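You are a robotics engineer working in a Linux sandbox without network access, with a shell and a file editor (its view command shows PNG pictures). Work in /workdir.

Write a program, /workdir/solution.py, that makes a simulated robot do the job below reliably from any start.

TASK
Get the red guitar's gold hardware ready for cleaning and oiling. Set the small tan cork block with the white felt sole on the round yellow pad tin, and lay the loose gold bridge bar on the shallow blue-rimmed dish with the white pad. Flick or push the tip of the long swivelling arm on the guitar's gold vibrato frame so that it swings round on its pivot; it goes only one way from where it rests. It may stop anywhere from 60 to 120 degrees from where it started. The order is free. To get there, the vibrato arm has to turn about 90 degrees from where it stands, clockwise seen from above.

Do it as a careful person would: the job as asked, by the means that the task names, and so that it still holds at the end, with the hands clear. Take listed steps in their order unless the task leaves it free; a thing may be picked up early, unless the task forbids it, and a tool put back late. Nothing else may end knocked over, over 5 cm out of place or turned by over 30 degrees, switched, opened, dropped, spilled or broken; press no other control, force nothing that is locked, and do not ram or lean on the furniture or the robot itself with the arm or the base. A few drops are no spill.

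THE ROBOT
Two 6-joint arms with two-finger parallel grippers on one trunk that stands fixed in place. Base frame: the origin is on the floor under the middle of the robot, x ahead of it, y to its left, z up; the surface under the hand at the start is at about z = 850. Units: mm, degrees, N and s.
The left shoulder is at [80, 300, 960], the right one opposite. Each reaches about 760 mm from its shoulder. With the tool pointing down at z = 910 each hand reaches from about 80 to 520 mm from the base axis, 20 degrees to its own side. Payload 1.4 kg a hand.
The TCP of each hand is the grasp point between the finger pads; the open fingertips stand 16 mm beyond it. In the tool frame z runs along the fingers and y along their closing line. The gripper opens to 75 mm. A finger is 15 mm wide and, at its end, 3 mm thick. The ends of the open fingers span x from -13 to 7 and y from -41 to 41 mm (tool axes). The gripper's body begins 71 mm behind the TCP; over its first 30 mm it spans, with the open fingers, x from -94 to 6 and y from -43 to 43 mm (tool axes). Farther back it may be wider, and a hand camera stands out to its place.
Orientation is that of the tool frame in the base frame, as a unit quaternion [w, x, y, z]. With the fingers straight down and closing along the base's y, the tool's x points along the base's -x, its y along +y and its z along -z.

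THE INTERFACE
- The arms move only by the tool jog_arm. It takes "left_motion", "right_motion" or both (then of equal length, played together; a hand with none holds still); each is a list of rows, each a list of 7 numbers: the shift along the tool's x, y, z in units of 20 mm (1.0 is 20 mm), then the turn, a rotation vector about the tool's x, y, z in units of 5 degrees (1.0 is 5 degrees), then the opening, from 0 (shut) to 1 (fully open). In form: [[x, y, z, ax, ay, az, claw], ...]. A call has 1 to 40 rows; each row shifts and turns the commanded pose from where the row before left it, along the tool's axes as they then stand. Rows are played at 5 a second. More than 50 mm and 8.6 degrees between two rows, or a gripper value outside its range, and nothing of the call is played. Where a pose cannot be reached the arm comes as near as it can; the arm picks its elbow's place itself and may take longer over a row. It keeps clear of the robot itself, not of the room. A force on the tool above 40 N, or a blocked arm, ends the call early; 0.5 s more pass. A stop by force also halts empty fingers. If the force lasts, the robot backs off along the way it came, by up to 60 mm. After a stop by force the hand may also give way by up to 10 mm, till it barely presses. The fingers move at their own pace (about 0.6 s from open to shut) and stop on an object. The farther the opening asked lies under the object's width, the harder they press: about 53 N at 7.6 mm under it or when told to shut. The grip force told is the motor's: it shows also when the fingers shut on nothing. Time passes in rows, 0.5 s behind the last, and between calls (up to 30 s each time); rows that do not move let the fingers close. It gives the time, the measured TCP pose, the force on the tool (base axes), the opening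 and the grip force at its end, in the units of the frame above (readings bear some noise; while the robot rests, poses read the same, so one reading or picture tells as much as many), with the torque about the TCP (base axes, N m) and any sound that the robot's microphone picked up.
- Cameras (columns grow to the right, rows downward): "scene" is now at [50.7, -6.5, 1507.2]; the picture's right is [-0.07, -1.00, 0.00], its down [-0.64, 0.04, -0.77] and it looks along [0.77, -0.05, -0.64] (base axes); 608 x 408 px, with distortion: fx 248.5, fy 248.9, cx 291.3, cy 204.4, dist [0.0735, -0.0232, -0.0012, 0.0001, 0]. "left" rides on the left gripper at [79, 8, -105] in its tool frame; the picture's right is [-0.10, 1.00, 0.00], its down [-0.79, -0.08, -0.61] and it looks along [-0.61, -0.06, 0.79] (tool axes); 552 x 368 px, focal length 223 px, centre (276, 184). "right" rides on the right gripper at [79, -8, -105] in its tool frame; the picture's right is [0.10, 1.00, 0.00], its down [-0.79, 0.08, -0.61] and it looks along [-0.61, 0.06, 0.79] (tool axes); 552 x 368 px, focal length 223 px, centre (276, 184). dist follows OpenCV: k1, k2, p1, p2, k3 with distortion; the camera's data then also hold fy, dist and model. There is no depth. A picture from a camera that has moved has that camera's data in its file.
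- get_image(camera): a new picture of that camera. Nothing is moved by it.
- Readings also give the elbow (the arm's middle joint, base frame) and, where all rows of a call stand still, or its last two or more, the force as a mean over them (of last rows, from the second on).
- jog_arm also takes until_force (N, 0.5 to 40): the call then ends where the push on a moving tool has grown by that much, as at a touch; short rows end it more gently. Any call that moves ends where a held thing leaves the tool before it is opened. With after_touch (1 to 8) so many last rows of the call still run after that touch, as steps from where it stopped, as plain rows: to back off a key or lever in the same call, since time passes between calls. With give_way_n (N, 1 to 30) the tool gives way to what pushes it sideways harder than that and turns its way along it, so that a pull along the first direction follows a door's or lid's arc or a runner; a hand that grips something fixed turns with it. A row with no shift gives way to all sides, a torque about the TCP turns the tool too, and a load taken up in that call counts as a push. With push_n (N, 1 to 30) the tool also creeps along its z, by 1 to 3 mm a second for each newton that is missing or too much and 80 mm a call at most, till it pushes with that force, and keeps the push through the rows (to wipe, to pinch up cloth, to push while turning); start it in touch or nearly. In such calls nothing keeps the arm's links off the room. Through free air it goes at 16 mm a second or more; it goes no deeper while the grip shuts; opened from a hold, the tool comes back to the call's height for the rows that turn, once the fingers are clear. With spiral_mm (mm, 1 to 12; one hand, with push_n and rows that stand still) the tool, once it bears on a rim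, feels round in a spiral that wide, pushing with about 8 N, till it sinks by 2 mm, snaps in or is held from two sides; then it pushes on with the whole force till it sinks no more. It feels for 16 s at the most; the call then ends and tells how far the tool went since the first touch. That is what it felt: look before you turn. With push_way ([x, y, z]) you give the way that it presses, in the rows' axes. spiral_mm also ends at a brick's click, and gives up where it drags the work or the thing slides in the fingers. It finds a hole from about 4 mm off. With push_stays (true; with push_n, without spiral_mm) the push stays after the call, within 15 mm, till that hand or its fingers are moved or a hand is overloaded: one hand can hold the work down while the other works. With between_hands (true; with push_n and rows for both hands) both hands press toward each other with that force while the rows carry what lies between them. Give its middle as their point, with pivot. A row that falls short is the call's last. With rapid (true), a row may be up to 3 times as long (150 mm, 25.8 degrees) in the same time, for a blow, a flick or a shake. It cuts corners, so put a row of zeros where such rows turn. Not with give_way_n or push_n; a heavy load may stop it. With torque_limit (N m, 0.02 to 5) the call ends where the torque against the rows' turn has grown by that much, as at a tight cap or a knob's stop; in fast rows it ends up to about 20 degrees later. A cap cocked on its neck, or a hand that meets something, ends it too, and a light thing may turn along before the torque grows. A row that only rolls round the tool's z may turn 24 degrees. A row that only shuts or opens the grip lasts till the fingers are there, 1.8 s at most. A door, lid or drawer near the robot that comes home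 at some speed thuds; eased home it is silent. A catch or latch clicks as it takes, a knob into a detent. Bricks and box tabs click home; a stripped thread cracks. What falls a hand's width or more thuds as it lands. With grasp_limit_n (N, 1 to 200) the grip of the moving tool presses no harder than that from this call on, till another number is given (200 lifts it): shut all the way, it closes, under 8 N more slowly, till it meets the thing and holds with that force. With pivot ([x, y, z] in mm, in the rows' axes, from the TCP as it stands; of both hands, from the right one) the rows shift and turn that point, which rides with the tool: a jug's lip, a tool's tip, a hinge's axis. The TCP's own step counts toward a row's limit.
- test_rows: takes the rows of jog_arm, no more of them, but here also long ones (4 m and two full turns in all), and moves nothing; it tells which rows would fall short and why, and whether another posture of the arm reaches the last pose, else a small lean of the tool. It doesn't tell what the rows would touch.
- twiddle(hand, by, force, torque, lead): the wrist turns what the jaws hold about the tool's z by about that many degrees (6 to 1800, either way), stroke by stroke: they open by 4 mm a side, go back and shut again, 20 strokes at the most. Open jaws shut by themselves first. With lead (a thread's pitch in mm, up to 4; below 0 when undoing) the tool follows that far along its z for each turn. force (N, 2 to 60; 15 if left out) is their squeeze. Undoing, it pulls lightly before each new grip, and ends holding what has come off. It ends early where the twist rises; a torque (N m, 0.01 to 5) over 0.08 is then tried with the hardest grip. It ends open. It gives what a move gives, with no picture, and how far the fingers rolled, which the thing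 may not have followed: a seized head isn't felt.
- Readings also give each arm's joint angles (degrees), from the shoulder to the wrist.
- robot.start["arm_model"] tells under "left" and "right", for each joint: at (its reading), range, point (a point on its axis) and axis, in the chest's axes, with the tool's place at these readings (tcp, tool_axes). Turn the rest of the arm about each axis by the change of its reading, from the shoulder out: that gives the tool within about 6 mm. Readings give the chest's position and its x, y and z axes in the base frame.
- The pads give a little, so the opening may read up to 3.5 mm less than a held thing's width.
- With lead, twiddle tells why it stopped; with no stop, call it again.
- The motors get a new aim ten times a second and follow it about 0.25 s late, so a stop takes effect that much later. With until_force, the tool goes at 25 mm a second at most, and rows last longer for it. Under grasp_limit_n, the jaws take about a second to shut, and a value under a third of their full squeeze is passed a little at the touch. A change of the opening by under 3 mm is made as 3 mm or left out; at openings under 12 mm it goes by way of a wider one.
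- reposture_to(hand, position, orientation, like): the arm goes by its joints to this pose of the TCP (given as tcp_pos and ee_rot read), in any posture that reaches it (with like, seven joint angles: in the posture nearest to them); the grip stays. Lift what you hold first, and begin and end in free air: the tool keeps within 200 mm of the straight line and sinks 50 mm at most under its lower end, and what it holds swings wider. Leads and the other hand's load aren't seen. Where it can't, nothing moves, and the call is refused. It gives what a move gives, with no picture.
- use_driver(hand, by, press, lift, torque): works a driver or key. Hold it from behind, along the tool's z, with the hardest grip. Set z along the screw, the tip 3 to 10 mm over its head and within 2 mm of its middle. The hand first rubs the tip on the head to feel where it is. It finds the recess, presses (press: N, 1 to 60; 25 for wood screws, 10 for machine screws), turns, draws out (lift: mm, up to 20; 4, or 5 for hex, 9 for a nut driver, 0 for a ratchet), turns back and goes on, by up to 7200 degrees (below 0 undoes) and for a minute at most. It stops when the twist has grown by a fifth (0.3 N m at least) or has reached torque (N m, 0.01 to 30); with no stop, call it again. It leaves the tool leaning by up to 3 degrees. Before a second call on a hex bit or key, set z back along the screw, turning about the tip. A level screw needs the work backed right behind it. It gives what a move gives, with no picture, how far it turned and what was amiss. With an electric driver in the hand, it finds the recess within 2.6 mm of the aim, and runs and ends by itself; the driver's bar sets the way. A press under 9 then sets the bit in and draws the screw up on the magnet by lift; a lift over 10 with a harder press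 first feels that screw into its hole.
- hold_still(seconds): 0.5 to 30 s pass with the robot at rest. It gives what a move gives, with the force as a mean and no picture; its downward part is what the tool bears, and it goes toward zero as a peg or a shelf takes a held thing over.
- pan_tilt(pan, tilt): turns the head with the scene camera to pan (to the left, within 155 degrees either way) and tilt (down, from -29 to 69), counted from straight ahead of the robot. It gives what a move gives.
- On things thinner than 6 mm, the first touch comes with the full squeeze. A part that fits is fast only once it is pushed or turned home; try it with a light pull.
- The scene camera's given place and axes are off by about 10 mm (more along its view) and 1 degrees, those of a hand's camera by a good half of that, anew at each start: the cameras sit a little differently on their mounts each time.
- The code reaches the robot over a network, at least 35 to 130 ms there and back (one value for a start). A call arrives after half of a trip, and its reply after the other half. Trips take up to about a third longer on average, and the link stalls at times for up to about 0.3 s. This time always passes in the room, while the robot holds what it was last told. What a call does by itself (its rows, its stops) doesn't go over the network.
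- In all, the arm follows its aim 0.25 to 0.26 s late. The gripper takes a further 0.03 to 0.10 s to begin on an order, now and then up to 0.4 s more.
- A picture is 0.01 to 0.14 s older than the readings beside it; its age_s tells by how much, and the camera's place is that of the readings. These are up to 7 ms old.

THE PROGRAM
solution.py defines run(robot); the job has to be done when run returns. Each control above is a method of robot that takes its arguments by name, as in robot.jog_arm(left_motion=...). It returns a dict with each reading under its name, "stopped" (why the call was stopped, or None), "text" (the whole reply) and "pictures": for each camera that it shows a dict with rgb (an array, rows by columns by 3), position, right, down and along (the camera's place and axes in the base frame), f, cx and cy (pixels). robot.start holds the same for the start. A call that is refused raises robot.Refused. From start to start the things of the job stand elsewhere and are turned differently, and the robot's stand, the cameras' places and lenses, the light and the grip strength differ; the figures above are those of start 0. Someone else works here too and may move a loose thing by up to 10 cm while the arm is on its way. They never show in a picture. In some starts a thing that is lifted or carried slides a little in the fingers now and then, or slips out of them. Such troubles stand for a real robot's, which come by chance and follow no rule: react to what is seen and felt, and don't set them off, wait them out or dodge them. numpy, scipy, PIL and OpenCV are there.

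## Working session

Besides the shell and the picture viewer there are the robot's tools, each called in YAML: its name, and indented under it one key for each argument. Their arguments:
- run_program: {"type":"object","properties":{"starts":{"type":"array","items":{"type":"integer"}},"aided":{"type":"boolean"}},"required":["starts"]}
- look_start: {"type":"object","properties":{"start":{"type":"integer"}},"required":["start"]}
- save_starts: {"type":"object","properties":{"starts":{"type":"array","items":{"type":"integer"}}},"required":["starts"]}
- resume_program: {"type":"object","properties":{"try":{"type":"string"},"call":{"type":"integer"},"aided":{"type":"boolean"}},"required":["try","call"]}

Start 0 reads:
time_s: 0.0
left_tcp_pos: [397.4, 302.5, 885.2]
left_ee_rot: [0.002, 0.001, 1.0, 0.002]
left_force: [-0.1, -0.2, 0.6]
left_ft_torque: [0.02, 0.03, 0.0]
left_gripper_width: 75.0
left_grip_force: 0.0
left_joint angles: [-0.2, 26.7, 0.0, 93.3, 59.9, 90.3, -0.3]
left_elbow: [198.0, 301.1, 1196.1]
right_tcp_pos: [397.4, -300.1, 884.3]
right_ee_rot: [0.001, 0.006, 1.0, 0.004]
right_force: [-0.4, 0.0, 0.8]
right_ft_torque: [-0.01, 0.02, 0.0]
right_gripper_width: 75.0
right_grip_force: 0.1
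right_joint angles: [-0.3, 26.8, 0.0, 93.3, 59.9, 89.6, 0.5]
right_elbow: [199.1, -301.0, 1195.9]
chest position: [0.1, -0.0, 960.0]
chest axes: [[1.0, 0.0, 0.0], [0.0, 1.0, 0.0], [0.0, 0.0, 1.0]]
head pan, tilt: [-3.8, 39.6]
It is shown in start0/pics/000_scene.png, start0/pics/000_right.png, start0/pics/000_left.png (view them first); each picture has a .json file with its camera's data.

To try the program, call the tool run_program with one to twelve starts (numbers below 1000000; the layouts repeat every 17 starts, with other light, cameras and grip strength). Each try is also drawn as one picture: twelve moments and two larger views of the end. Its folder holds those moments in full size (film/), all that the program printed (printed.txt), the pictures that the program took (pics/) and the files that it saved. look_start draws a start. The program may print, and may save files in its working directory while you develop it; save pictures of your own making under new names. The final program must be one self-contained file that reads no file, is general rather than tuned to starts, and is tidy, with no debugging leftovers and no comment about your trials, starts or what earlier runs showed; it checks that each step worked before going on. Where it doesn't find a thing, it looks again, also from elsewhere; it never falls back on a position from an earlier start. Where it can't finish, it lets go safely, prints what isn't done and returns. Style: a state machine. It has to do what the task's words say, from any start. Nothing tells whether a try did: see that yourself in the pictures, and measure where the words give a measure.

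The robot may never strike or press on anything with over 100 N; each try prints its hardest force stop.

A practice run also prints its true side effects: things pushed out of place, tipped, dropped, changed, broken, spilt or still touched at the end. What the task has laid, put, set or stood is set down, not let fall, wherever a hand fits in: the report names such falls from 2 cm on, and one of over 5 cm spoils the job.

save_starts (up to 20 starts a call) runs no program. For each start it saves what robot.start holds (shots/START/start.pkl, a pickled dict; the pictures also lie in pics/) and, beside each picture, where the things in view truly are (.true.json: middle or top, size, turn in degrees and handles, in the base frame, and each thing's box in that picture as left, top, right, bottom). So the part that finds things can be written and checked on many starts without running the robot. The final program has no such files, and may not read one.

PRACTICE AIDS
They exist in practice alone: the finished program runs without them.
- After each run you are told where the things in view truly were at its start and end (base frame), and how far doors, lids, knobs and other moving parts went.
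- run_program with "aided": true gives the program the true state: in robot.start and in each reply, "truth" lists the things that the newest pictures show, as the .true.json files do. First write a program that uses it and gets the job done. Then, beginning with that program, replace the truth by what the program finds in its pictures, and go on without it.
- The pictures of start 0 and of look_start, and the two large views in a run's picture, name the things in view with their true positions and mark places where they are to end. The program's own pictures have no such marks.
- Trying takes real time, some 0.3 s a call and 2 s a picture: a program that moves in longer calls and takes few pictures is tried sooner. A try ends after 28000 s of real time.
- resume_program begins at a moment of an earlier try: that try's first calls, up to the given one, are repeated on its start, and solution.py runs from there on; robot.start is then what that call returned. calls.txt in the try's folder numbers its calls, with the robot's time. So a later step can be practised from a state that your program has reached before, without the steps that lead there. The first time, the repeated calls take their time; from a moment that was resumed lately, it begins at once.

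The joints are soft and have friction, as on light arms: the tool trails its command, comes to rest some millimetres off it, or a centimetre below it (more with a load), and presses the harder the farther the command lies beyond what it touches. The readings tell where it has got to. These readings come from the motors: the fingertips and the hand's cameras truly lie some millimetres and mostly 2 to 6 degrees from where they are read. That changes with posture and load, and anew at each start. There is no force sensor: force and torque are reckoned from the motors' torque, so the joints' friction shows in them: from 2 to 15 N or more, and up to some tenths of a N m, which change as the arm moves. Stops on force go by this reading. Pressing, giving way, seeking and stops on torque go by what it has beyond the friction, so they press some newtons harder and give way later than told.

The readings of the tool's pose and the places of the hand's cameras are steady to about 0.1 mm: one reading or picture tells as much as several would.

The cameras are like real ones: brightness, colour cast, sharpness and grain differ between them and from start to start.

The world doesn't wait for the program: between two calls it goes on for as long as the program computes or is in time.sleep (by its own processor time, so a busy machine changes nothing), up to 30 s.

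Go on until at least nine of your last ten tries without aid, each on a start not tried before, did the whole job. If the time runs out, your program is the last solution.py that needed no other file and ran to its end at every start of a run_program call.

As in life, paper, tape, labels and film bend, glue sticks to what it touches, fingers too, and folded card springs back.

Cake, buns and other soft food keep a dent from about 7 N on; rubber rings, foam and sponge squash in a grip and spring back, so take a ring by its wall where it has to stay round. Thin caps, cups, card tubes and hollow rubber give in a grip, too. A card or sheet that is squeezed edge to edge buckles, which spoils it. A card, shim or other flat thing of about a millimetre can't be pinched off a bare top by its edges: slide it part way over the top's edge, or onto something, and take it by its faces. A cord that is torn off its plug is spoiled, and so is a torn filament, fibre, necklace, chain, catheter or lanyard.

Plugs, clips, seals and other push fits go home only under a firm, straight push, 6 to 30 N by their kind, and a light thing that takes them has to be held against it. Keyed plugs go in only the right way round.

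```bash
cd /workdir; ls -laR . | head -50; cat start0/pics/*.json; nproc; free -g; python3 -c "import numpy, scipy, cv2, PIL; print(numpy.__version__, scipy.__version__, cv2.__version__, PIL.__version__)"; pip list 2>/dev/null
```

```text
.:
total 16
drwxr-xr-x  4 agent agent 4096 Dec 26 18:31 .
drwxr-xr-x 22 root  root  4096 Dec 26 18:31 ..
drwxr-xr-x  2 agent agent 4096 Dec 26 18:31 pics
drwxr-xr-x  3 agent agent 4096 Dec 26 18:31 start0

./pics:
total 8
drwxr-xr-x 2 agent agent 4096 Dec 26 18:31 .
drwxr-xr-x 4 agent agent 4096 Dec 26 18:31 ..

./start0:
total 12
drwxr-xr-x 3 agent agent 4096 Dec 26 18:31 .
drwxr-xr-x 4 agent agent 4096 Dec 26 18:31 ..
drwxr-xr-x 2 agent agent 4096 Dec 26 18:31 pics

./start0/pics:
total 960
drwxr-xr-x 2 agent agent   4096 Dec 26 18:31 .
drwxr-xr-x 3 agent agent   4096 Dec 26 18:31 ..
-rw-r--r-- 1 agent agent    196 Jan  1  1970 000_left.json
-rw-r--r-- 1 agent agent 300258 Jan  1  1970 000_left.png
-rw-r--r-- 1 agent agent    196 Jan  1  1970 000_right.json
-rw-r--r-- 1 agent agent 262552 Jan  1  1970 000_right.png
-rw-r--r-- 1 agent agent    273 Jan  1  1970 000_scene.json
-rw-r--r-- 1 agent agent 392940 Jan  1  1970 000_scene.png
{"position": [318.7, 308.8, 989.1], "right": [0.0988, 0.9951, 0.0043], "down": [0.7855, -0.0806, 0.6135], "along": [0.6108, -0.0573, -0.7897], "f": 223.3, "cx": 276.0, "cy": 184.0, "age_s": 0.044}{"position": [318.5, -308.0, 989.0], "right": [-0.0845, 0.9964, 0.0051], "down": [0.7877, 0.0637, 0.6126], "along": [0.6101, 0.0558, -0.7903], "f": 223.3, "cx": 276.0, "cy": 184.0, "age_s": 0.027}{"position": [50.7, -6.5, 1507.2], "right": [-0.067, -0.9978, 0.0], "down": [-0.6363, 0.0427, -0.7703], "along": [0.7685, -0.0516, -0.6377], "f": 248.5, "cx": 291.3, "cy": 204.4, "fy": 248.9, "dist": [0.0735, -0.0232, -0.0012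, 0.0001, 0], "model": "radial", "age_s": 0.023}2
               total        used        free      shared  buff/cache   available
Mem:               3           0           3           0           0           3
Swap:              0           0           0
2.3.5 1.16.1 4.12.0 12.3.0
```

View /workdir/start0/pics/000_scene.png

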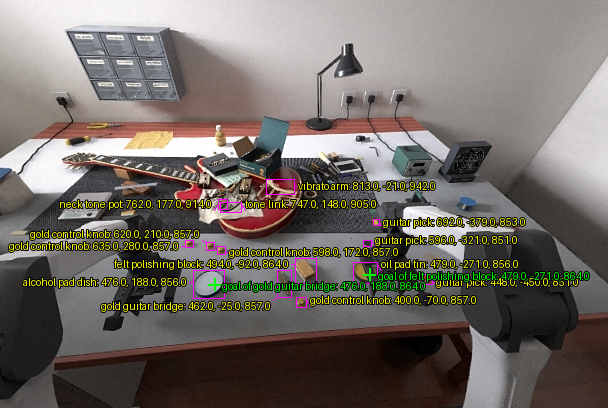

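View /workdir/start0/pics/000_right.png

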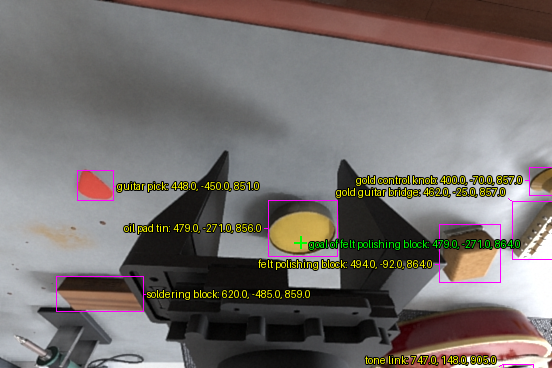

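View /workdir/start0/pics/000_left.png

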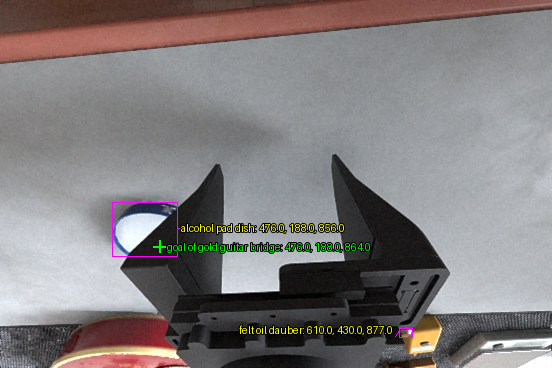

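save_starts:
  starts: [0,1,2,3,4,5,6,7,8,9,10,11,12,13,14,15,16]

```text
shots/0: start.pkl, pics/000_scene.true.json, pics/000_right.true.json, pics/000_left.true.json
shots/1: start.pkl, pics/000_scene.true.json, pics/000_right.true.json, pics/000_left.true.json
shots/2: start.pkl, pics/000_scene.true.json, pics/000_right.true.json, pics/000_left.true.json
shots/3: start.pkl, pics/000_scene.true.json, pics/000_right.true.json, pics/000_left.true.json
shots/4: start.pkl, pics/000_scene.true.json, pics/000_right.true.json, pics/000_left.true.json
shots/5: start.pkl, pics/000_scene.true.json, pics/000_right.true.json, pics/000_left.true.json
shots/6: start.pkl, pics/000_scene.true.json, pics/000_right.true.json, pics/000_left.true.json
shots/7: start.pkl, pics/000_scene.true.json, pics/000_right.true.json, pics/000_left.true.json
shots/8: start.pkl, pics/000_scene.true.json, pics/000_right.true.json, pics/000_left.true.json
shots/9: start.pkl, pics/000_scene.true.json, pics/000_right.true.json, pics/000_left.true.json
shots/10: start.pkl, pics/000_scene.true.json, pics/000_right.true.json, pics/000_left.true.json
shots/11: start.pkl, pics/000_scene.true.json, pics/000_right.true.json, pics/000_left.true.json
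shots/12: start.pkl, pics/000_scene.true.json, pics/000_right.true.json, pics/000_left.true.json
shots/13: start.pkl, pics/000_scene.true.json, pics/000_right.true.json, pics/000_left.true.json
shots/14: start.pkl, pics/000_scene.true.json, pics/000_right.true.json, pics/000_left.true.json
shots/15: start.pkl, pics/000_scene.true.json, pics/000_right.true.json, pics/000_left.true.json
shots/16: start.pkl, pics/000_scene.true.json, pics/000_right.true.json, pics/000_left.true.json
```

```bash
cd /workdir; ls shots/0 shots/0/pics; cat shots/0/pics/000_scene.true.json; echo; python3 -c "
import pickle
s=pickle.load(open('shots/0/start.pkl','rb'))
for k,v in s.items():
    if k=='pictures':
        for c,p in v.items(): print(c,{a:(b if a!='rgb' else b.shape) for a,b in p.items()})
    else: print(k,repr(v))
"
```

```text
shots/0:
pics
start.pkl

shots/0/pics:
000_left.json
000_left.png
000_left.true.json
000_right.json
000_right.png
000_right.true.json
000_scene.json
000_scene.png
000_scene.true.json
{"time_s": 0.0, "things": [{"name": "felt polishing block", "centre": [494.0, -92.0, 864.0], "size": [60.0, 36.0, 28.0], "yaw": 25.0, "tilt": 0, "foot_top_z": [850.0, 878.0], "box": [295, 258, 316, 283]}, {"name": "oil pad tin", "centre": [479.0, -271.0, 856.0], "size": [64.0, 62.0, 12.0], "yaw": -111.0, "tilt": 0, "foot_top_z": [850.0, 861.0], "box": [353, 262, 377, 283]}, {"name": "gold guitar bridge", "centre": [462.0, -25.0, 857.0], "size": [84.0, 12.0, 14.0], "yaw": 20.0, "tilt": 0, "foot_top_z": [850.0, 864.0], "box": [277, 270, 291, 297]}, {"name": "alcohol pad dish", "centre": [476.0, 188.0, 856.0], "size": [80.0, 78.0, 12.0], "yaw": -147.0, "tilt": 0, "foot_top_z": [850.0, 861.0], "box": [193, 270, 224, 298]}, {"name": "vibrato arm", "centre": [813.0, -21.0, 942.0],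 "handles": [[781.0, -56.0, 942.0]], "moves": "turns", "axis": [0.0, 0.0, -1.0], "pivot": [855.0, 6.0, 944.0], "now": 0.0, "shut_open": [0.0, 130.0], "box": [266, 179, 294, 194]}, {"name": "guitar pick", "centre": [448.0, -450.0, 851.0], "size": [27.0, 30.0, 1.0], "yaw": -90.0, "tilt": 0, "foot_top_z": [850.0, 851.0], "box": [421, 275, 432, 284]}, {"name": "guitar pick", "centre": [596.0, -321.0, 851.0], "size": [27.0, 30.0, 1.0], "yaw": 40.0, "tilt": 0, "foot_top_z": [850.0, 851.0], "box": [363, 240, 371, 246]}, {"name": "gold control knob", "centre": [400.0, -70.0, 857.0], "size": [26.0, 26.0, 14.0], "yaw": -90.0, "tilt": 0, "foot_top_z": [850.0, 864.0], "box": [296, 297, 306, 307]}, {"name": "gold control knob", "centre": [635.0, 280.0, 857.0], "size": [26.0, 26.0, 14.0], "yaw": -90.0, "tilt": 0, "foot_top_z": [850.0, 864.0], "box": [185, 240, 193, 247]}, {"name": "gold control knob", "centre": [598.0, 172.0, 857.0], "size": [26.0, 26.0, 14.0], "yaw": -90.0, "tilt": 0, "foot_top_z": [850.0, 864.0], "box": [217, 246, 225, 254]}, {"name": "gold control knob", "centre": [620.0, 210.0, 857.0], "size": [26.0, 26.0, 14.0], "yaw": -90.0, "tilt": 0, "foot_top_z": [850.0, 864.0], "box": [206, 242, 214, 250]}, {"name": "felt oil dauber", "centre": [610.0, 430.0, 877.0], "size": [20.0, 24.0, 55.0], "yaw": -55.0, "tilt": 0, "foot_top_z": [850.0, 905.0]}, {"name": "soldering block", "centre": [620.0, -485.0, 859.0], "size": [90.0, 50.0, 18.0], "yaw": -90.0, "tilt": 0, "foot_top_z": [850.0, 868.0]}, {"name": "guitar pick", "centre": [692.0, -379.0, 853.0], "size": [27.0, 30.0, 1.0], "yaw": 110.0, "tilt": 0, "foot_top_z": [852.0, 853.0], "box": [373, 219, 379, 225]}, {"name": "tone link", "centre": [747.0, 148.0, 905.0], "corners": [[776.0, 116.0, 905.0], [747.0, 183.0, 905.0], [734.0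, 170.0, 904.0], [776.0, 116.0, 905.0]], "top_z": 905.0, "box": [220, 202, 241, 212]}, {"name": "neck tone pot", "centre": [762.0, 177.0, 914.0], "size": [24.0, 35.0, 31.0], "yaw": -118.0, "tilt": 17, "foot_top_z": [894.0, 934.0], "box": [218, 199, 227, 209]}]}
stopped None
text 'time_s: 0.0\nleft_tcp_pos: [397.4, 302.5, 885.2]\nleft_ee_rot: [0.002, 0.001, 1.0, 0.002]\nleft_force: [-0.1, -0.2, 0.6]\nleft_ft_torque: [0.02, 0.03, 0.0]\nleft_gripper_width: 75.0\nleft_grip_force: 0.0\nleft_joint angles: [-0.2, 26.7, 0.0, 93.3, 59.9, 90.3, -0.3]\nleft_elbow: [198.0, 301.1, 1196.1]\nright_tcp_pos: [397.4, -300.1, 884.3]\nright_ee_rot: [0.001, 0.006, 1.0, 0.004]\nright_force: [-0.4, 0.0, 0.8]\nright_ft_torque: [-0.01, 0.02, 0.0]\nright_gripper_width: 75.0\nright_grip_force: 0.1\nright_joint angles: [-0.3, 26.8, 0.0, 93.3, 59.9, 89.6, 0.5]\nright_elbow: [199.1, -301.0, 1195.9]\nchest position: [0.1, -0.0, 960.0]\nchest axes: [[1.0, 0.0, 0.0], [0.0, 1.0, 0.0], [0.0, 0.0, 1.0]]\nhead pan, tilt: [-3.8, 39.6]'
time_s 0.0
left_tcp_pos [397.4, 302.5, 885.2]
left_ee_rot [0.002, 0.001, 1.0, 0.002]
left_force [-0.1, -0.2, 0.6]
left_ft_torque [0.02, 0.03, 0.0]
left_gripper_width 75.0
left_grip_force 0.0
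left_joint angles [-0.2, 26.7, 0.0, 93.3, 59.9, 90.3, -0.3]
left_elbow [198.0, 301.1, 1196.1]
right_tcp_pos [397.4, -300.1, 884.3]
right_ee_rot [0.001, 0.006, 1.0, 0.004]
right_force [-0.4, 0.0, 0.8]
right_ft_torque [-0.01, 0.02, 0.0]
right_gripper_width 75.0
right_grip_force 0.1
right_joint angles [-0.3, 26.8, 0.0, 93.3, 59.9, 89.6, 0.5]
right_elbow [199.1, -301.0, 1195.9]
chest position [0.1, -0.0, 960.0]
chest axes [[1.0, 0.0, 0.0], [0.0, 1.0, 0.0], [0.0, 0.0, 1.0]]
head pan, tilt [-3.8, 39.6]
scene {'position': array([  50.7,   -6.5, 1507.2]), 'right': array([-0.067 , -0.9978,  0.    ]), 'down': array([-0.6363,  0.0427, -0.7703]), 'along': array([ 0.7685, -0.0516, -0.6377]), 'f': 248.5, 'cx': 291.3, 'cy': 204.4, 'fy': 248.9, 'dist': array([ 0.0735, -0.0232, -0.0012,  0.0001,  0.    ]), 'model': 'radial', 'age_s': 0.023, 'rgb': (408, 608, 3)}
right {'position': array([ 318.5, -308. ,  989. ]), 'right': array([-0.0845,  0.9964,  0.0051]), 'down': array([0.7877, 0.0637, 0.6126]), 'along': array([ 0.6101,  0.0558, -0.7903]), 'f': 223.3, 'cx': 276.0, 'cy': 184.0, 'age_s': 0.027, 'rgb': (368, 552, 3)}
left {'position': array([318.7, 308.8, 989.1]), 'right': array([0.0988, 0.9951, 0.0043]), 'down': array([ 0.7855, -0.0806,  0.6135]), 'along': array([ 0.6108, -0.0573, -0.7897]), 'f': 223.3, 'cx': 276.0, 'cy': 184.0, 'age_s': 0.044, 'rgb': (368, 552, 3)}
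arm_model {'left': {'at': [-0.23, 26.66, 0.0, 93.26, 59.89, 90.29, -0.31], 'range': [[-148.0, 173.0], [-88.0, 118.0], [0.0, 0.0], [2.0, 175.0], [-88.0, 88.0], [2.0, 178.0], [-118.0, 118.0]], 'point': [[60.0, 300.0, -40.9], [80.0, 300.1, 0.0], [80.0, 300.1, 0.0], [198.4, 300.5, 235.9], [440.7, 301.5, 165.8], [480.5, 301.7, 91.9], [441.1, 301.7, 56.5]], 'axis': [[0.0, 0.0, -1.0], [-0.0041, 1.0, 0.0], [0.0, 0.0, 0.0], [-0.0041, 1.0, 0.0], [-0.0041, 1.0, 0.0], [1.0, 0.0041, 0.0034], [-0.0034, -0.0051, 1.0]], 'slides': [False, False, False, False, False, False, False], 'tcp': [397.5, 302.5, -74.7], 'tool_axes': [[-1.0, 0.0013, -0.0034], [0.0013, 1.0, 0.0051], [0.0034, 0.0051, -1.0]]}, 'right': {'at': [-0.28, 26.79, 0.0, 93.28, 59.86, 89.64, 0.47], 'range': [[-148.0, 173.0], [-88.0, 118.0], [0.0, 0.0], [2.0, 175.0], [-88.0, 88.0], [2.0, 178.0], [-118.0, 118.0]], 'point': [[60.0, -300.0, -40.9], [80.0, -300.1, 0.0], [80.0, -300.1, 0.0], [199.0, -300.6, 235.7], [441.1, -301.8, 164.8], [480.7, -302.0, 90.9], [441.2, -301.6, 55.5]], 'axis': [[0.0, 0.0, 1.0], [0.0049, 1.0, 0.0], [0.0, 0.0, 0.0], [0.0049, 1.0, 0.0], [0.0049, 1.0, 0.0], [-1.0, 0.0049, -0.0011], [0.0011, 0.0063, -1.0]], 'slides': [False, False, False, False, False, False, False], 'tcp': [397.4, -300.2, -75.5], 'tool_axes': [[-0.9999, 0.0131, -0.0011], [0.0131, 0.9999, 0.0063], [0.0011, 0.0063, -1.0]]}}
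```

```bash
cd /workdir; python3 -c "
import json,glob
for s in range(17):
    d=json.load(open(f'shots/{s}/pics/000_scene.true.json'))
    print('--',s)
    for t in d['things']:
        if t['name'] in('felt polishing block','oil pad tin','gold guitar bridge','alcohol pad dish'): print('  ',t['name'],t['centre'],t['size'],t['yaw'])
        if t['name']=='vibrato arm': print('  ',t)
    print('   others',[(t['name'][:10],t['centre'][:2]) for t in d['things'] if t['name'] not in ('felt polishing block','oil pad tin','gold guitar bridge','alcohol pad dish','vibrato arm')])
"
python3 -c "
import pickle,numpy as np,cv2
ims=[]
for s in range(17):
    d=pickle.load(open(f'/workdir/shots/{s}/start.pkl','rb'))
    p=d['pictures']['scene']
    print(s,p['rgb'].shape,p['position'],p['f'],p['dist'],d['head pan, tilt'],d['left_tcp_pos'],d['right_tcp_pos'],d['pictures']['left']['rgb'].shape,d['pictures']['left']['f'],d['pictures']['left'].get('dist'),d['chest position'])
"
```

```text
-- 0
   felt polishing block [494.0, -92.0, 864.0] [60.0, 36.0, 28.0] 25.0
   oil pad tin [479.0, -271.0, 856.0] [64.0, 62.0, 12.0] -111.0
   gold guitar bridge [462.0, -25.0, 857.0] [84.0, 12.0, 14.0] 20.0
   alcohol pad dish [476.0, 188.0, 856.0] [80.0, 78.0, 12.0] -147.0
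   {'name': 'vibrato arm', 'centre': [813.0, -21.0, 942.0], 'handles': [[781.0, -56.0, 942.0]], 'moves': 'turns', 'axis': [0.0, 0.0, -1.0], 'pivot': [855.0, 6.0, 944.0], 'now': 0.0, 'shut_open': [0.0, 130.0], 'box': [266, 179, 294, 194]}
   others [('guitar pic', [448.0, -450.0]), ('guitar pic', [596.0, -321.0]), ('gold contr', [400.0, -70.0]), ('gold contr', [635.0, 280.0]), ('gold contr', [598.0, 172.0]), ('gold contr', [620.0, 210.0]), ('felt oil d', [610.0, 430.0]), ('soldering ', [620.0, -485.0]), ('guitar pic', [692.0, -379.0]), ('tone link', [747.0, 148.0]), ('neck tone ', [762.0, 177.0])]
-- 1
   felt polishing block [421.0, -51.0, 864.0] [60.0, 36.0, 28.0] -72.0
   oil pad tin [501.0, -198.0, 856.0] [64.0, 62.0, 12.0] 3.0
   gold guitar bridge [508.0, 7.0, 857.0] [84.0, 12.0, 14.0] -17.0
   alcohol pad dish [447.0, 292.0, 856.0] [80.0, 78.0, 12.0] 114.0
   {'name': 'vibrato arm', 'centre': [813.0, 79.0, 942.0], 'handles': [[781.0, 44.0, 942.0]], 'moves': 'turns', 'axis': [0.0, 0.0, -1.0], 'pivot': [855.0, 106.0, 944.0], 'now': 0.0, 'shut_open': [0.0, 130.0], 'box': [299, 150, 321, 167]}
   others [('guitar pic', [448.0, -350.0]), ('gold contr', [598.0, 272.0]), ('guitar pic', [596.0, -221.0]), ('gold contr', [620.0, 310.0]), ('soldering ', [620.0, -385.0]), ('gold contr', [400.0, 30.0]), ('guitar pic', [692.0, -279.0]), ('felt oil d', [610.0, 530.0]), ('tone link', [747.0, 248.0]), ('guitar pic', [750.0, -297.0]), ('neck tone ', [762.0, 277.0])]
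-- 2
   felt polishing block [454.0, -133.0, 864.0] [60.0, 36.0, 28.0] 45.0
   oil pad tin [531.0, -282.0, 856.0] [64.0, 62.0, 12.0] 25.0
   gold guitar bridge [463.0, -35.0, 857.0] [84.0, 12.0, 14.0] -37.0
   alcohol pad dish [453.0, 232.0, 856.0] [80.0, 78.0, 12.0] -94.0
   {'name': 'vibrato arm', 'centre': [813.0, -21.0, 942.0], 'handles': [[781.0, -56.0, 942.0]], 'moves': 'turns', 'axis': [0.0, 0.0, -1.0], 'pivot': [855.0, 6.0, 944.0], 'now': 0.0, 'shut_open': [0.0, 130.0], 'box': [240, 182, 269, 196]}
   others [('guitar pic', [448.0, -450.0]), ('guitar pic', [596.0, -321.0]), ('gold contr', [400.0, -70.0]), ('gold contr', [635.0, 280.0]), ('gold contr', [598.0, 172.0]), ('gold contr', [620.0, 210.0]), ('soldering ', [620.0, -485.0]), ('tone link', [747.0, 148.0]), ('neck tone ', [762.0, 177.0]), ('meter key', [742.0, 508.0]), ('gauss mete', [774.0, 515.0])]
-- 3
   felt polishing block [467.0, 17.0, 864.0] [60.0, 36.0, 28.0] 53.0
   oil pad tin [507.0, -78.0, 856.0] [64.0, 62.0, 12.0] 150.0
   gold guitar bridge [528.0, 151.0, 857.0] [84.0, 12.0, 14.0] -5.0
   alcohol pad dish [411.0, 177.0, 856.0] [80.0, 78.0, 12.0] 159.0
   {'name': 'vibrato arm', 'centre': [813.0, 79.0, 942.0], 'handles': [[781.0, 44.0, 942.0]], 'moves': 'turns', 'axis': [0.0, 0.0, -1.0], 'pivot': [855.0, 106.0, 944.0], 'now': 0.0, 'shut_open': [0.0, 130.0], 'box': [213, 119, 246, 138]}
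   others [('guitar pic', [448.0, -350.0]), ('gold contr', [598.0, 272.0]), ('guitar pic', [596.0, -221.0]), ('gold contr', [620.0, 310.0]), ('soldering ', [620.0, -385.0]), ('gold contr', [635.0, 380.0]), ('gold contr', [400.0, 30.0]), ('guitar pic', [692.0, -279.0]), ('felt oil d', [610.0, 530.0]), ('tone link', [747.0, 248.0]), ('guitar pic', [750.0, -297.0])]
-- 4
   felt polishing block [446.0, -44.0, 864.0] [60.0, 36.0, 28.0] 104.0
   oil pad tin [521.0, -170.0, 856.0] [64.0, 62.0, 12.0] 31.0
   gold guitar bridge [469.0, 180.0, 857.0] [84.0, 12.0, 14.0] -77.0
   alcohol pad dish [522.0, 290.0, 856.0] [80.0, 78.0, 12.0] 98.0
   {'name': 'vibrato arm', 'centre': [813.0, 179.0, 942.0], 'handles': [[781.0, 144.0, 942.0]], 'moves': 'turns', 'axis': [0.0, 0.0, -1.0], 'pivot': [855.0, 206.0, 944.0], 'now': 0.0, 'shut_open': [0.0, 130.0], 'box': [259, 136, 283, 155]}
   others [('guitar pic', [448.0, -250.0]), ('gold contr', [400.0, 130.0]), ('gold contr', [598.0, 372.0]), ('soldering ', [620.0, -285.0]), ('guitar pic', [596.0, -121.0]), ('guitar pic', [692.0, -179.0]), ('soldering ', [719.0, -370.0]), ('tone link', [747.0, 348.0]), ('iron stand', [745.0, -370.0]), ('copper ear', [595.0, -605.0]), ('guitar pic', [750.0, -197.0])]
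-- 5
   felt polishing block [531.0, -282.0, 864.0] [60.0, 36.0, 28.0] 121.0
   oil pad tin [381.0, -215.0, 856.0] [64.0, 62.0, 12.0] 147.0
   gold guitar bridge [498.0, 28.0, 857.0] [84.0, 12.0, 14.0] -170.0
   alcohol pad dish [377.0, 145.0, 856.0] [80.0, 78.0, 12.0] 8.0
   {'name': 'vibrato arm', 'centre': [813.0, -21.0, 942.0], 'handles': [[781.0, -56.0, 942.0]], 'moves': 'turns', 'axis': [0.0, 0.0, -1.0], 'pivot': [855.0, 6.0, 944.0], 'now': 0.0, 'shut_open': [0.0, 130.0], 'box': [196, 146, 231, 159]}
   others [('guitar pic', [448.0, -450.0]), ('gold contr', [635.0, 280.0]), ('gold contr', [598.0, 172.0]), ('gold contr', [620.0, 210.0]), ('soldering ', [620.0, -485.0]), ('brass wool', [650.0, -670.0]), ('guitar pic', [596.0, -321.0]), ('gold contr', [400.0, -70.0]), ('copper ear', [595.0, -805.0]), ('tone link', [747.0, 148.0]), ('neck tone ', [762.0, 177.0])]
-- 6
   felt polishing block [524.0, -245.0, 864.0] [60.0, 36.0, 28.0] -139.0
   oil pad tin [463.0, -385.0, 856.0] [64.0, 62.0, 12.0] -152.0
   gold guitar bridge [435.0, 26.0, 857.0] [84.0, 12.0, 14.0] -121.0
   alcohol pad dish [473.0, 212.0, 856.0] [80.0, 78.0, 12.0] 31.0
   {'name': 'vibrato arm', 'centre': [813.0, -21.0, 942.0], 'handles': [[781.0, -56.0, 942.0]], 'moves': 'turns', 'axis': [0.0, 0.0, -1.0], 'pivot': [855.0, 6.0, 944.0], 'now': 0.0, 'shut_open': [0.0, 130.0], 'box': [227, 111, 264, 129]}
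   others [('guitar pic', [448.0, -450.0]), ('guitar pic', [596.0, -321.0]), ('gold contr', [400.0, -70.0]), ('gold contr', [598.0, 172.0]), ('gold contr', [635.0, 280.0]), ('gold contr', [620.0, 210.0]), ('felt oil d', [610.0, 430.0]), ('soldering ', [620.0, -485.0]), ('guitar pic', [692.0, -379.0]), ('tone link', [747.0, 148.0]), ('neck tone ', [762.0, 177.0])]
-- 7
   felt polishing block [410.0, -169.0, 864.0] [60.0, 36.0, 28.0] -109.0
   oil pad tin [526.0, -173.0, 856.0] [64.0, 62.0, 12.0] 56.0
   gold guitar bridge [541.0, -16.0, 857.0] [84.0, 12.0, 14.0] -121.0
   alcohol pad dish [443.0, 230.0, 856.0] [80.0, 78.0, 12.0] -61.0
   {'name': 'vibrato arm', 'centre': [813.0, -21.0, 942.0], 'handles': [[781.0, -56.0, 942.0]], 'moves': 'turns', 'axis': [0.0, 0.0, -1.0], 'pivot': [855.0, 6.0, 944.0], 'now': 0.0, 'shut_open': [0.0, 130.0], 'box': [265, 102, 301, 124]}
   others [('guitar pic', [448.0, -450.0]), ('guitar pic', [596.0, -321.0]), ('gold contr', [400.0, -70.0]), ('gold contr', [598.0, 172.0]), ('gold contr', [635.0, 280.0]), ('gold contr', [620.0, 210.0]), ('soldering ', [620.0, -485.0]), ('guitar pic', [692.0, -379.0]), ('tone link', [747.0, 148.0]), ('neck tone ', [762.0, 177.0]), ('gauss mete', [774.0, 515.0])]
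-- 8
   felt polishing block [555.0, -63.0, 864.0] [60.0, 36.0, 28.0] 56.0
   oil pad tin [388.0, -67.0, 856.0] [64.0, 62.0, 12.0] -96.0
   gold guitar bridge [416.0, 175.0, 857.0] [84.0, 12.0, 14.0] -178.0
   alcohol pad dish [438.0, 312.0, 856.0] [80.0, 78.0, 12.0] 82.0
   {'name': 'vibrato arm', 'centre': [813.0, 179.0, 942.0], 'handles': [[781.0, 144.0, 942.0]], 'moves': 'turns', 'axis': [0.0, 0.0, -1.0], 'pivot': [855.0, 206.0, 944.0], 'now': 0.0, 'shut_open': [0.0, 130.0], 'box': [305, 127, 329, 150]}
   others [('guitar pic', [448.0, -250.0]), ('gold contr', [400.0, 130.0]), ('soldering ', [620.0, -285.0]), ('guitar pic', [596.0, -121.0]), ('brass wool', [650.0, -470.0]), ('guitar pic', [692.0, -179.0]), ('soldering ', [719.0, -370.0]), ('tone link', [747.0, 348.0]), ('iron stand', [745.0, -370.0]), ('copper ear', [595.0, -605.0]), ('guitar pic', [750.0, -197.0])]
-- 9
   felt polishing block [534.0, 19.0, 864.0] [60.0, 36.0, 28.0] 166.0
   oil pad tin [393.0, -129.0, 856.0] [64.0, 62.0, 12.0] -163.0
   gold guitar bridge [480.0, 315.0, 857.0] [84.0, 12.0, 14.0] 89.0
   alcohol pad dish [401.0, 241.0, 856.0] [80.0, 78.0, 12.0] 145.0
   {'name': 'vibrato arm', 'centre': [813.0, 179.0, 942.0], 'handles': [[781.0, 144.0, 942.0]], 'moves': 'turns', 'axis': [0.0, 0.0, -1.0], 'pivot': [855.0, 206.0, 944.0], 'now': 0.0, 'shut_open': [0.0, 130.0], 'box': [218, 106, 244, 123]}
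   others [('guitar pic', [448.0, -250.0]), ('gold contr', [400.0, 130.0]), ('soldering ', [620.0, -285.0]), ('guitar pic', [596.0, -121.0]), ('guitar pic', [692.0, -179.0]), ('soldering ', [719.0, -370.0]), ('tone link', [747.0, 348.0]), ('iron stand', [745.0, -370.0]), ('copper ear', [595.0, -605.0]), ('guitar pic', [750.0, -197.0]), ('neck tone ', [762.0, 377.0])]
-- 10
   felt polishing block [469.0, -177.0, 864.0] [60.0, 36.0, 28.0] 114.0
   oil pad tin [412.0, -376.0, 856.0] [64.0, 62.0, 12.0] -42.0
   gold guitar bridge [503.0, 19.0, 857.0] [84.0, 12.0, 14.0] -39.0
   alcohol pad dish [502.0, 186.0, 856.0] [80.0, 78.0, 12.0] -82.0
   {'name': 'vibrato arm', 'centre': [813.0, -21.0, 942.0], 'handles': [[781.0, -56.0, 942.0]], 'moves': 'turns', 'axis': [0.0, 0.0, -1.0], 'pivot': [855.0, 6.0, 944.0], 'now': 0.0, 'shut_open': [0.0, 130.0], 'box': [210, 150, 241, 163]}
   others [('guitar pic', [448.0, -450.0]), ('guitar pic', [596.0, -321.0]), ('gold contr', [400.0, -70.0]), ('gold contr', [598.0, 172.0]), ('gold contr', [635.0, 280.0]), ('gold contr', [620.0, 210.0]), ('felt oil d', [610.0, 430.0]), ('soldering ', [620.0, -485.0]), ('tone link', [747.0, 148.0]), ('neck tone ', [762.0, 177.0]), ('meter key', [742.0, 508.0])]
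-- 11
   felt polishing block [510.0, -154.0, 864.0] [60.0, 36.0, 28.0] 50.0
   oil pad tin [427.0, -270.0, 856.0] [64.0, 62.0, 12.0] -66.0
   gold guitar bridge [537.0, 20.0, 857.0] [84.0, 12.0, 14.0] 126.0
   alcohol pad dish [457.0, 222.0, 856.0] [80.0, 78.0, 12.0] -27.0
   {'name': 'vibrato arm', 'centre': [813.0, 79.0, 942.0], 'handles': [[781.0, 44.0, 942.0]], 'moves': 'turns', 'axis': [0.0, 0.0, -1.0], 'pivot': [855.0, 106.0, 944.0], 'now': 0.0, 'shut_open': [0.0, 130.0], 'box': [252, 103, 286, 126]}
   others [('guitar pic', [448.0, -350.0]), ('gold contr', [598.0, 272.0]), ('guitar pic', [596.0, -221.0]), ('gold contr', [620.0, 310.0]), ('soldering ', [620.0, -385.0]), ('gold contr', [635.0, 380.0]), ('gold contr', [400.0, 30.0]), ('guitar pic', [692.0, -279.0]), ('felt oil d', [610.0, 530.0]), ('tone link', [747.0, 248.0]), ('guitar pic', [750.0, -297.0])]
-- 12
   felt polishing block [462.0, -35.0, 864.0] [60.0, 36.0, 28.0] 125.0
   oil pad tin [533.0, -170.0, 856.0] [64.0, 62.0, 12.0] -67.0
   gold guitar bridge [467.0, 133.0, 857.0] [84.0, 12.0, 14.0] -130.0
   alcohol pad dish [443.0, 284.0, 856.0] [80.0, 78.0, 12.0] -59.0
   {'name': 'vibrato arm', 'centre': [813.0, 79.0, 942.0], 'handles': [[781.0, 44.0, 942.0]], 'moves': 'turns', 'axis': [0.0, 0.0, -1.0], 'pivot': [855.0, 106.0, 944.0], 'now': 0.0, 'shut_open': [0.0, 130.0], 'box': [367, 165, 391, 186]}
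   others [('guitar pic', [448.0, -350.0]), ('gold contr', [598.0, 272.0]), ('guitar pic', [596.0, -221.0]), ('gold contr', [620.0, 310.0]), ('soldering ', [620.0, -385.0]), ('gold contr', [400.0, 30.0]), ('guitar pic', [692.0, -279.0]), ('felt oil d', [610.0, 530.0]), ('tone link', [747.0, 248.0]), ('guitar pic', [750.0, -297.0]), ('neck tone ', [762.0, 277.0])]
-- 13
   felt polishing block [425.0, -122.0, 864.0] [60.0, 36.0, 28.0] -171.0
   oil pad tin [526.0, -259.0, 856.0] [64.0, 62.0, 12.0] 118.0
   gold guitar bridge [462.0, -8.0, 857.0] [84.0, 12.0, 14.0] 167.0
   alcohol pad dish [459.0, 144.0, 856.0] [80.0, 78.0, 12.0] 54.0
   {'name': 'vibrato arm', 'centre': [813.0, -21.0, 942.0], 'handles': [[781.0, -56.0, 942.0]], 'moves': 'turns', 'axis': [0.0, 0.0, -1.0], 'pivot': [855.0, 6.0, 944.0], 'now': 0.0, 'shut_open': [0.0, 130.0], 'box': [221, 102, 256, 119]}
   others [('guitar pic', [448.0, -450.0]), ('guitar pic', [596.0, -321.0]), ('gold contr', [400.0, -70.0]), ('gold contr', [635.0, 280.0]), ('gold contr', [598.0, 172.0]), ('gold contr', [620.0, 210.0]), ('soldering ', [620.0, -485.0]), ('guitar pic', [692.0, -379.0]), ('guitar pic', [750.0, -397.0]), ('tone link', [747.0, 148.0]), ('neck tone ', [762.0, 177.0])]
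-- 14
   felt polishing block [425.0, -29.0, 864.0] [60.0, 36.0, 28.0] 17.0
   oil pad tin [510.0, -151.0, 856.0] [64.0, 62.0, 12.0] 39.0
   gold guitar bridge [519.0, 146.0, 857.0] [84.0, 12.0, 14.0] 154.0
   alcohol pad dish [361.0, 236.0, 856.0] [80.0, 78.0, 12.0] -13.0
   {'name': 'vibrato arm', 'centre': [813.0, 79.0, 942.0], 'handles': [[781.0, 44.0, 942.0]], 'moves': 'turns', 'axis': [0.0, 0.0, -1.0], 'pivot': [855.0, 106.0, 944.0], 'now': 0.0, 'shut_open': [0.0, 130.0], 'box': [355, 141, 377, 163]}
   others [('guitar pic', [448.0, -350.0]), ('gold contr', [598.0, 272.0]), ('guitar pic', [596.0, -221.0]), ('gold contr', [620.0, 310.0]), ('soldering ', [620.0, -385.0]), ('gold contr', [635.0, 380.0]), ('gold contr', [400.0, 30.0]), ('guitar pic', [692.0, -279.0]), ('felt oil d', [610.0, 530.0]), ('guitar pic', [750.0, -297.0]), ('tone link', [747.0, 248.0])]
-- 15
   felt polishing block [540.0, 106.0, 864.0] [60.0, 36.0, 28.0] 92.0
   oil pad tin [458.0, -89.0, 856.0] [64.0, 62.0, 12.0] -154.0
   gold guitar bridge [432.0, 303.0, 857.0] [84.0, 12.0, 14.0] -131.0
   alcohol pad dish [445.0, 413.0, 856.0] [80.0, 78.0, 12.0] 144.0
   {'name': 'vibrato arm', 'centre': [813.0, 179.0, 942.0], 'handles': [[781.0, 144.0, 942.0]], 'moves': 'turns', 'axis': [0.0, 0.0, -1.0], 'pivot': [855.0, 206.0, 944.0], 'now': 0.0, 'shut_open': [0.0, 130.0], 'box': [346, 130, 368, 153]}
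   others [('guitar pic', [448.0, -250.0]), ('gold contr', [400.0, 130.0]), ('soldering ', [620.0, -285.0]), ('guitar pic', [596.0, -121.0]), ('brass wool', [650.0, -470.0]), ('guitar pic', [692.0, -179.0]), ('soldering ', [719.0, -370.0]), ('tone link', [747.0, 348.0]), ('iron stand', [745.0, -370.0]), ('copper ear', [595.0, -605.0]), ('guitar pic', [750.0, -197.0])]
-- 16
   felt polishing block [496.0, -88.0, 864.0] [60.0, 36.0, 28.0] -9.0
   oil pad tin [461.0, -291.0, 856.0] [64.0, 62.0, 12.0] 159.0
   gold guitar bridge [422.0, 109.0, 857.0] [84.0, 12.0, 14.0] -39.0
   alcohol pad dish [495.0, 333.0, 856.0] [80.0, 78.0, 12.0] -110.0
   {'name': 'vibrato arm', 'centre': [813.0, 79.0, 942.0], 'handles': [[781.0, 44.0, 942.0]], 'moves': 'turns', 'axis': [0.0, 0.0, -1.0], 'pivot': [855.0, 106.0, 944.0], 'now': 0.0, 'shut_open': [0.0, 130.0], 'box': [243, 162, 271, 179]}
   others [('guitar pic', [448.0, -350.0]), ('gold contr', [598.0, 272.0]), ('guitar pic', [596.0, -221.0]), ('gold contr', [620.0, 310.0]), ('soldering ', [620.0, -385.0]), ('gold contr', [635.0, 380.0]), ('gold contr', [400.0, 30.0]), ('guitar pic', [692.0, -279.0]), ('felt oil d', [610.0, 530.0]), ('tone link', [747.0, 248.0]), ('guitar pic', [750.0, -297.0])]
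0 (408, 608, 3) [  50.7   -6.5 1507.2] 248.5 [ 0.0735 -0.0232 -0.0012  0.0001  0.    ] [-3.8, 39.6] [397.4, 302.5, 885.2] [397.4, -300.1, 884.3] (368, 552, 3) 223.3 None [0.1, -0.0, 960.0]
1 (408, 608, 3) [  43.5   13.4 1495.9] 237.6 [ 0.0735 -0.0232 -0.0012  0.0001  0.    ] [8.6, 46.5] [397.6, 297.7, 885.0] [396.3, -302.8, 884.4] (368, 552, 3) 223.3 None [0.0, 0.0, 960.1]
2 (408, 608, 3) [  48.   -20.5 1505.9] 256.3 [ 0.0735 -0.0232 -0.0012  0.0001  0.    ] [-12.3, 40.4] [397.8, 302.7, 885.5] [397.2, -299.4, 884.3] (368, 552, 3) 223.3 None [-0.1, 0.2, 960.0]
3 (408, 608, 3) [  41.2  -11.3 1492.2] 292.3 [ 0.0735 -0.0232 -0.0012  0.0001  0.    ] [-7.4, 48.9] [399.1, 300.9, 885.6] [397.1, -297.6, 884.1] (368, 552, 3) 223.3 None [-0.2, -0.0, 960.1]
4 (408, 608, 3) [  44.3   10.3 1496.6] 265.0 [ 0.0735 -0.0232 -0.0012  0.0001  0.    ] [6.5, 46.1] [396.8, 297.5, 894.2] [398.1, -300.7, 884.5] (368, 552, 3) 223.3 None [-0.1, -0.1, 960.1]
5 (408, 608, 3) [  38.6  -29.3 1494.6] 264.2 [ 0.0735 -0.0232 -0.0012  0.0001  0.    ] [-19.1, 47.4] [393.2, 302.9, 887.3] [312.7, -551.0, 886.0] (368, 552, 3) 223.3 None [-0.1, -0.0, 960.0]
6 (408, 608, 3) [  37.9  -15.2 1488.7] 307.2 [ 0.0735 -0.0232 -0.0012  0.0001  0.    ] [-10.3, 51.2] [398.8, 299.2, 885.0] [397.4, -299.8, 884.4] (368, 552, 3) 223.3 None [0.1, 0.1, 960.2]
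7 (408, 608, 3) [  40.1   -6.7 1490. ] 313.4 [ 0.0735 -0.0232 -0.0012  0.0001  0.    ] [-4.4, 50.3] [398.0, 299.1, 884.9] [398.2, -302.4, 884.0] (368, 552, 3) 223.3 None [0.0, 0.0, 959.9]
8 (408, 608, 3) [  38.1   25.4 1492.1] 299.5 [ 0.0735 -0.0232 -0.0012  0.0001  0.    ] [16.8, 48.9] [393.9, 300.6, 890.6] [397.5, -302.6, 884.6] (368, 552, 3) 223.3 None [0.1, -0.0, 959.9]
9 (408, 608, 3) [  34.2   -2.1 1482.6] 240.3 [ 0.0735 -0.0232 -0.0012  0.0001  0.    ] [-1.5, 55.5] [396.5, 300.6, 884.9] [397.0, -302.5, 884.2] (368, 552, 3) 223.3 None [0.0, -0.0, 960.1]
10 (408, 608, 3) [  36.7  -26.7 1490.8] 236.6 [ 0.0735 -0.0232 -0.0012  0.0001  0.    ] [-17.9, 49.8] [396.3, 297.5, 885.6] [398.3, -303.4, 884.8] (368, 552, 3) 223.3 None [-0.1, -0.1, 959.9]
11 (408, 608, 3) [3.9300e+01 1.4000e+00 1.4886e+03] 312.3 [ 0.0735 -0.0232 -0.0012  0.0001  0.    ] [0.9, 51.3] [396.5, 300.1, 885.2] [395.1, -300.3, 884.8] (368, 552, 3) 223.3 None [0.0, -0.0, 960.1]
12 (408, 608, 3) [  37.5   37.8 1498. ] 242.1 [ 0.0735 -0.0232 -0.0012  0.0001  0.    ] [24.3, 45.3] [396.3, 300.9, 884.3] [396.7, -297.2, 884.0] (368, 552, 3) 223.3 None [-0.1, -0.1, 959.8]
13 (408, 608, 3) [  35.4  -18.6 1486.4] 285.9 [ 0.0735 -0.0232 -0.0012  0.0001  0.    ] [-12.9, 52.8] [397.5, 302.6, 885.9] [398.1, -301.2, 884.5] (368, 552, 3) 223.3 None [-0.1, -0.1, 960.0]
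14 (408, 608, 3) [  34.6   35.  1492.2] 234.3 [ 0.0735 -0.0232 -0.0012  0.0001  0.    ] [23.5, 48.9] [394.1, 299.9, 889.3] [397.9, -299.6, 884.3] (368, 552, 3) 223.3 None [0.2, 0.0, 960.2]
15 (408, 608, 3) [  31.4   39.2 1490.7] 252.2 [ 0.0735 -0.0232 -0.0012  0.0001  0.    ] [26.9, 49.9] [393.4, 302.7, 892.4] [397.4, -300.2, 884.3] (368, 552, 3) 223.3 None [-0.0, -0.1, 960.0]
16 (408, 608, 3) [  47.    -4.6 1500.3] 258.6 [ 0.0735 -0.0232 -0.0012  0.0001  0.    ] [-2.8, 43.8] [399.0, 302.9, 885.4] [396.7, -302.7, 884.3] (368, 552, 3) 223.3 None [-0.1, -0.0, 959.9]
```

```bash
cd /workdir; mkdir -p tmp; python3 -c "
import pickle,numpy as np,cv2
for s in (0,7):
    d=pickle.load(open(f'/workdir/shots/{s}/start.pkl','rb'))
    p=d['pictures']['scene']
    im=cv2.resize(p['rgb'][:,:,::-1],None,fx=2.5,fy=2.5,interpolation=cv2.INTER_CUBIC)
    cv2.imwrite(f'tmp/s{s}.png',im)
d=pickle.load(open(f'/workdir/shots/7/start.pkl','rb'))
im=d['pictures']['scene']['rgb'][70:190,190:360,::-1]
cv2.imwrite('tmp/s7z.png',cv2.resize(im,None,fx=8,fy=8,interpolation=cv2.INTER_CUBIC))
"
```

```text
(no output)
```

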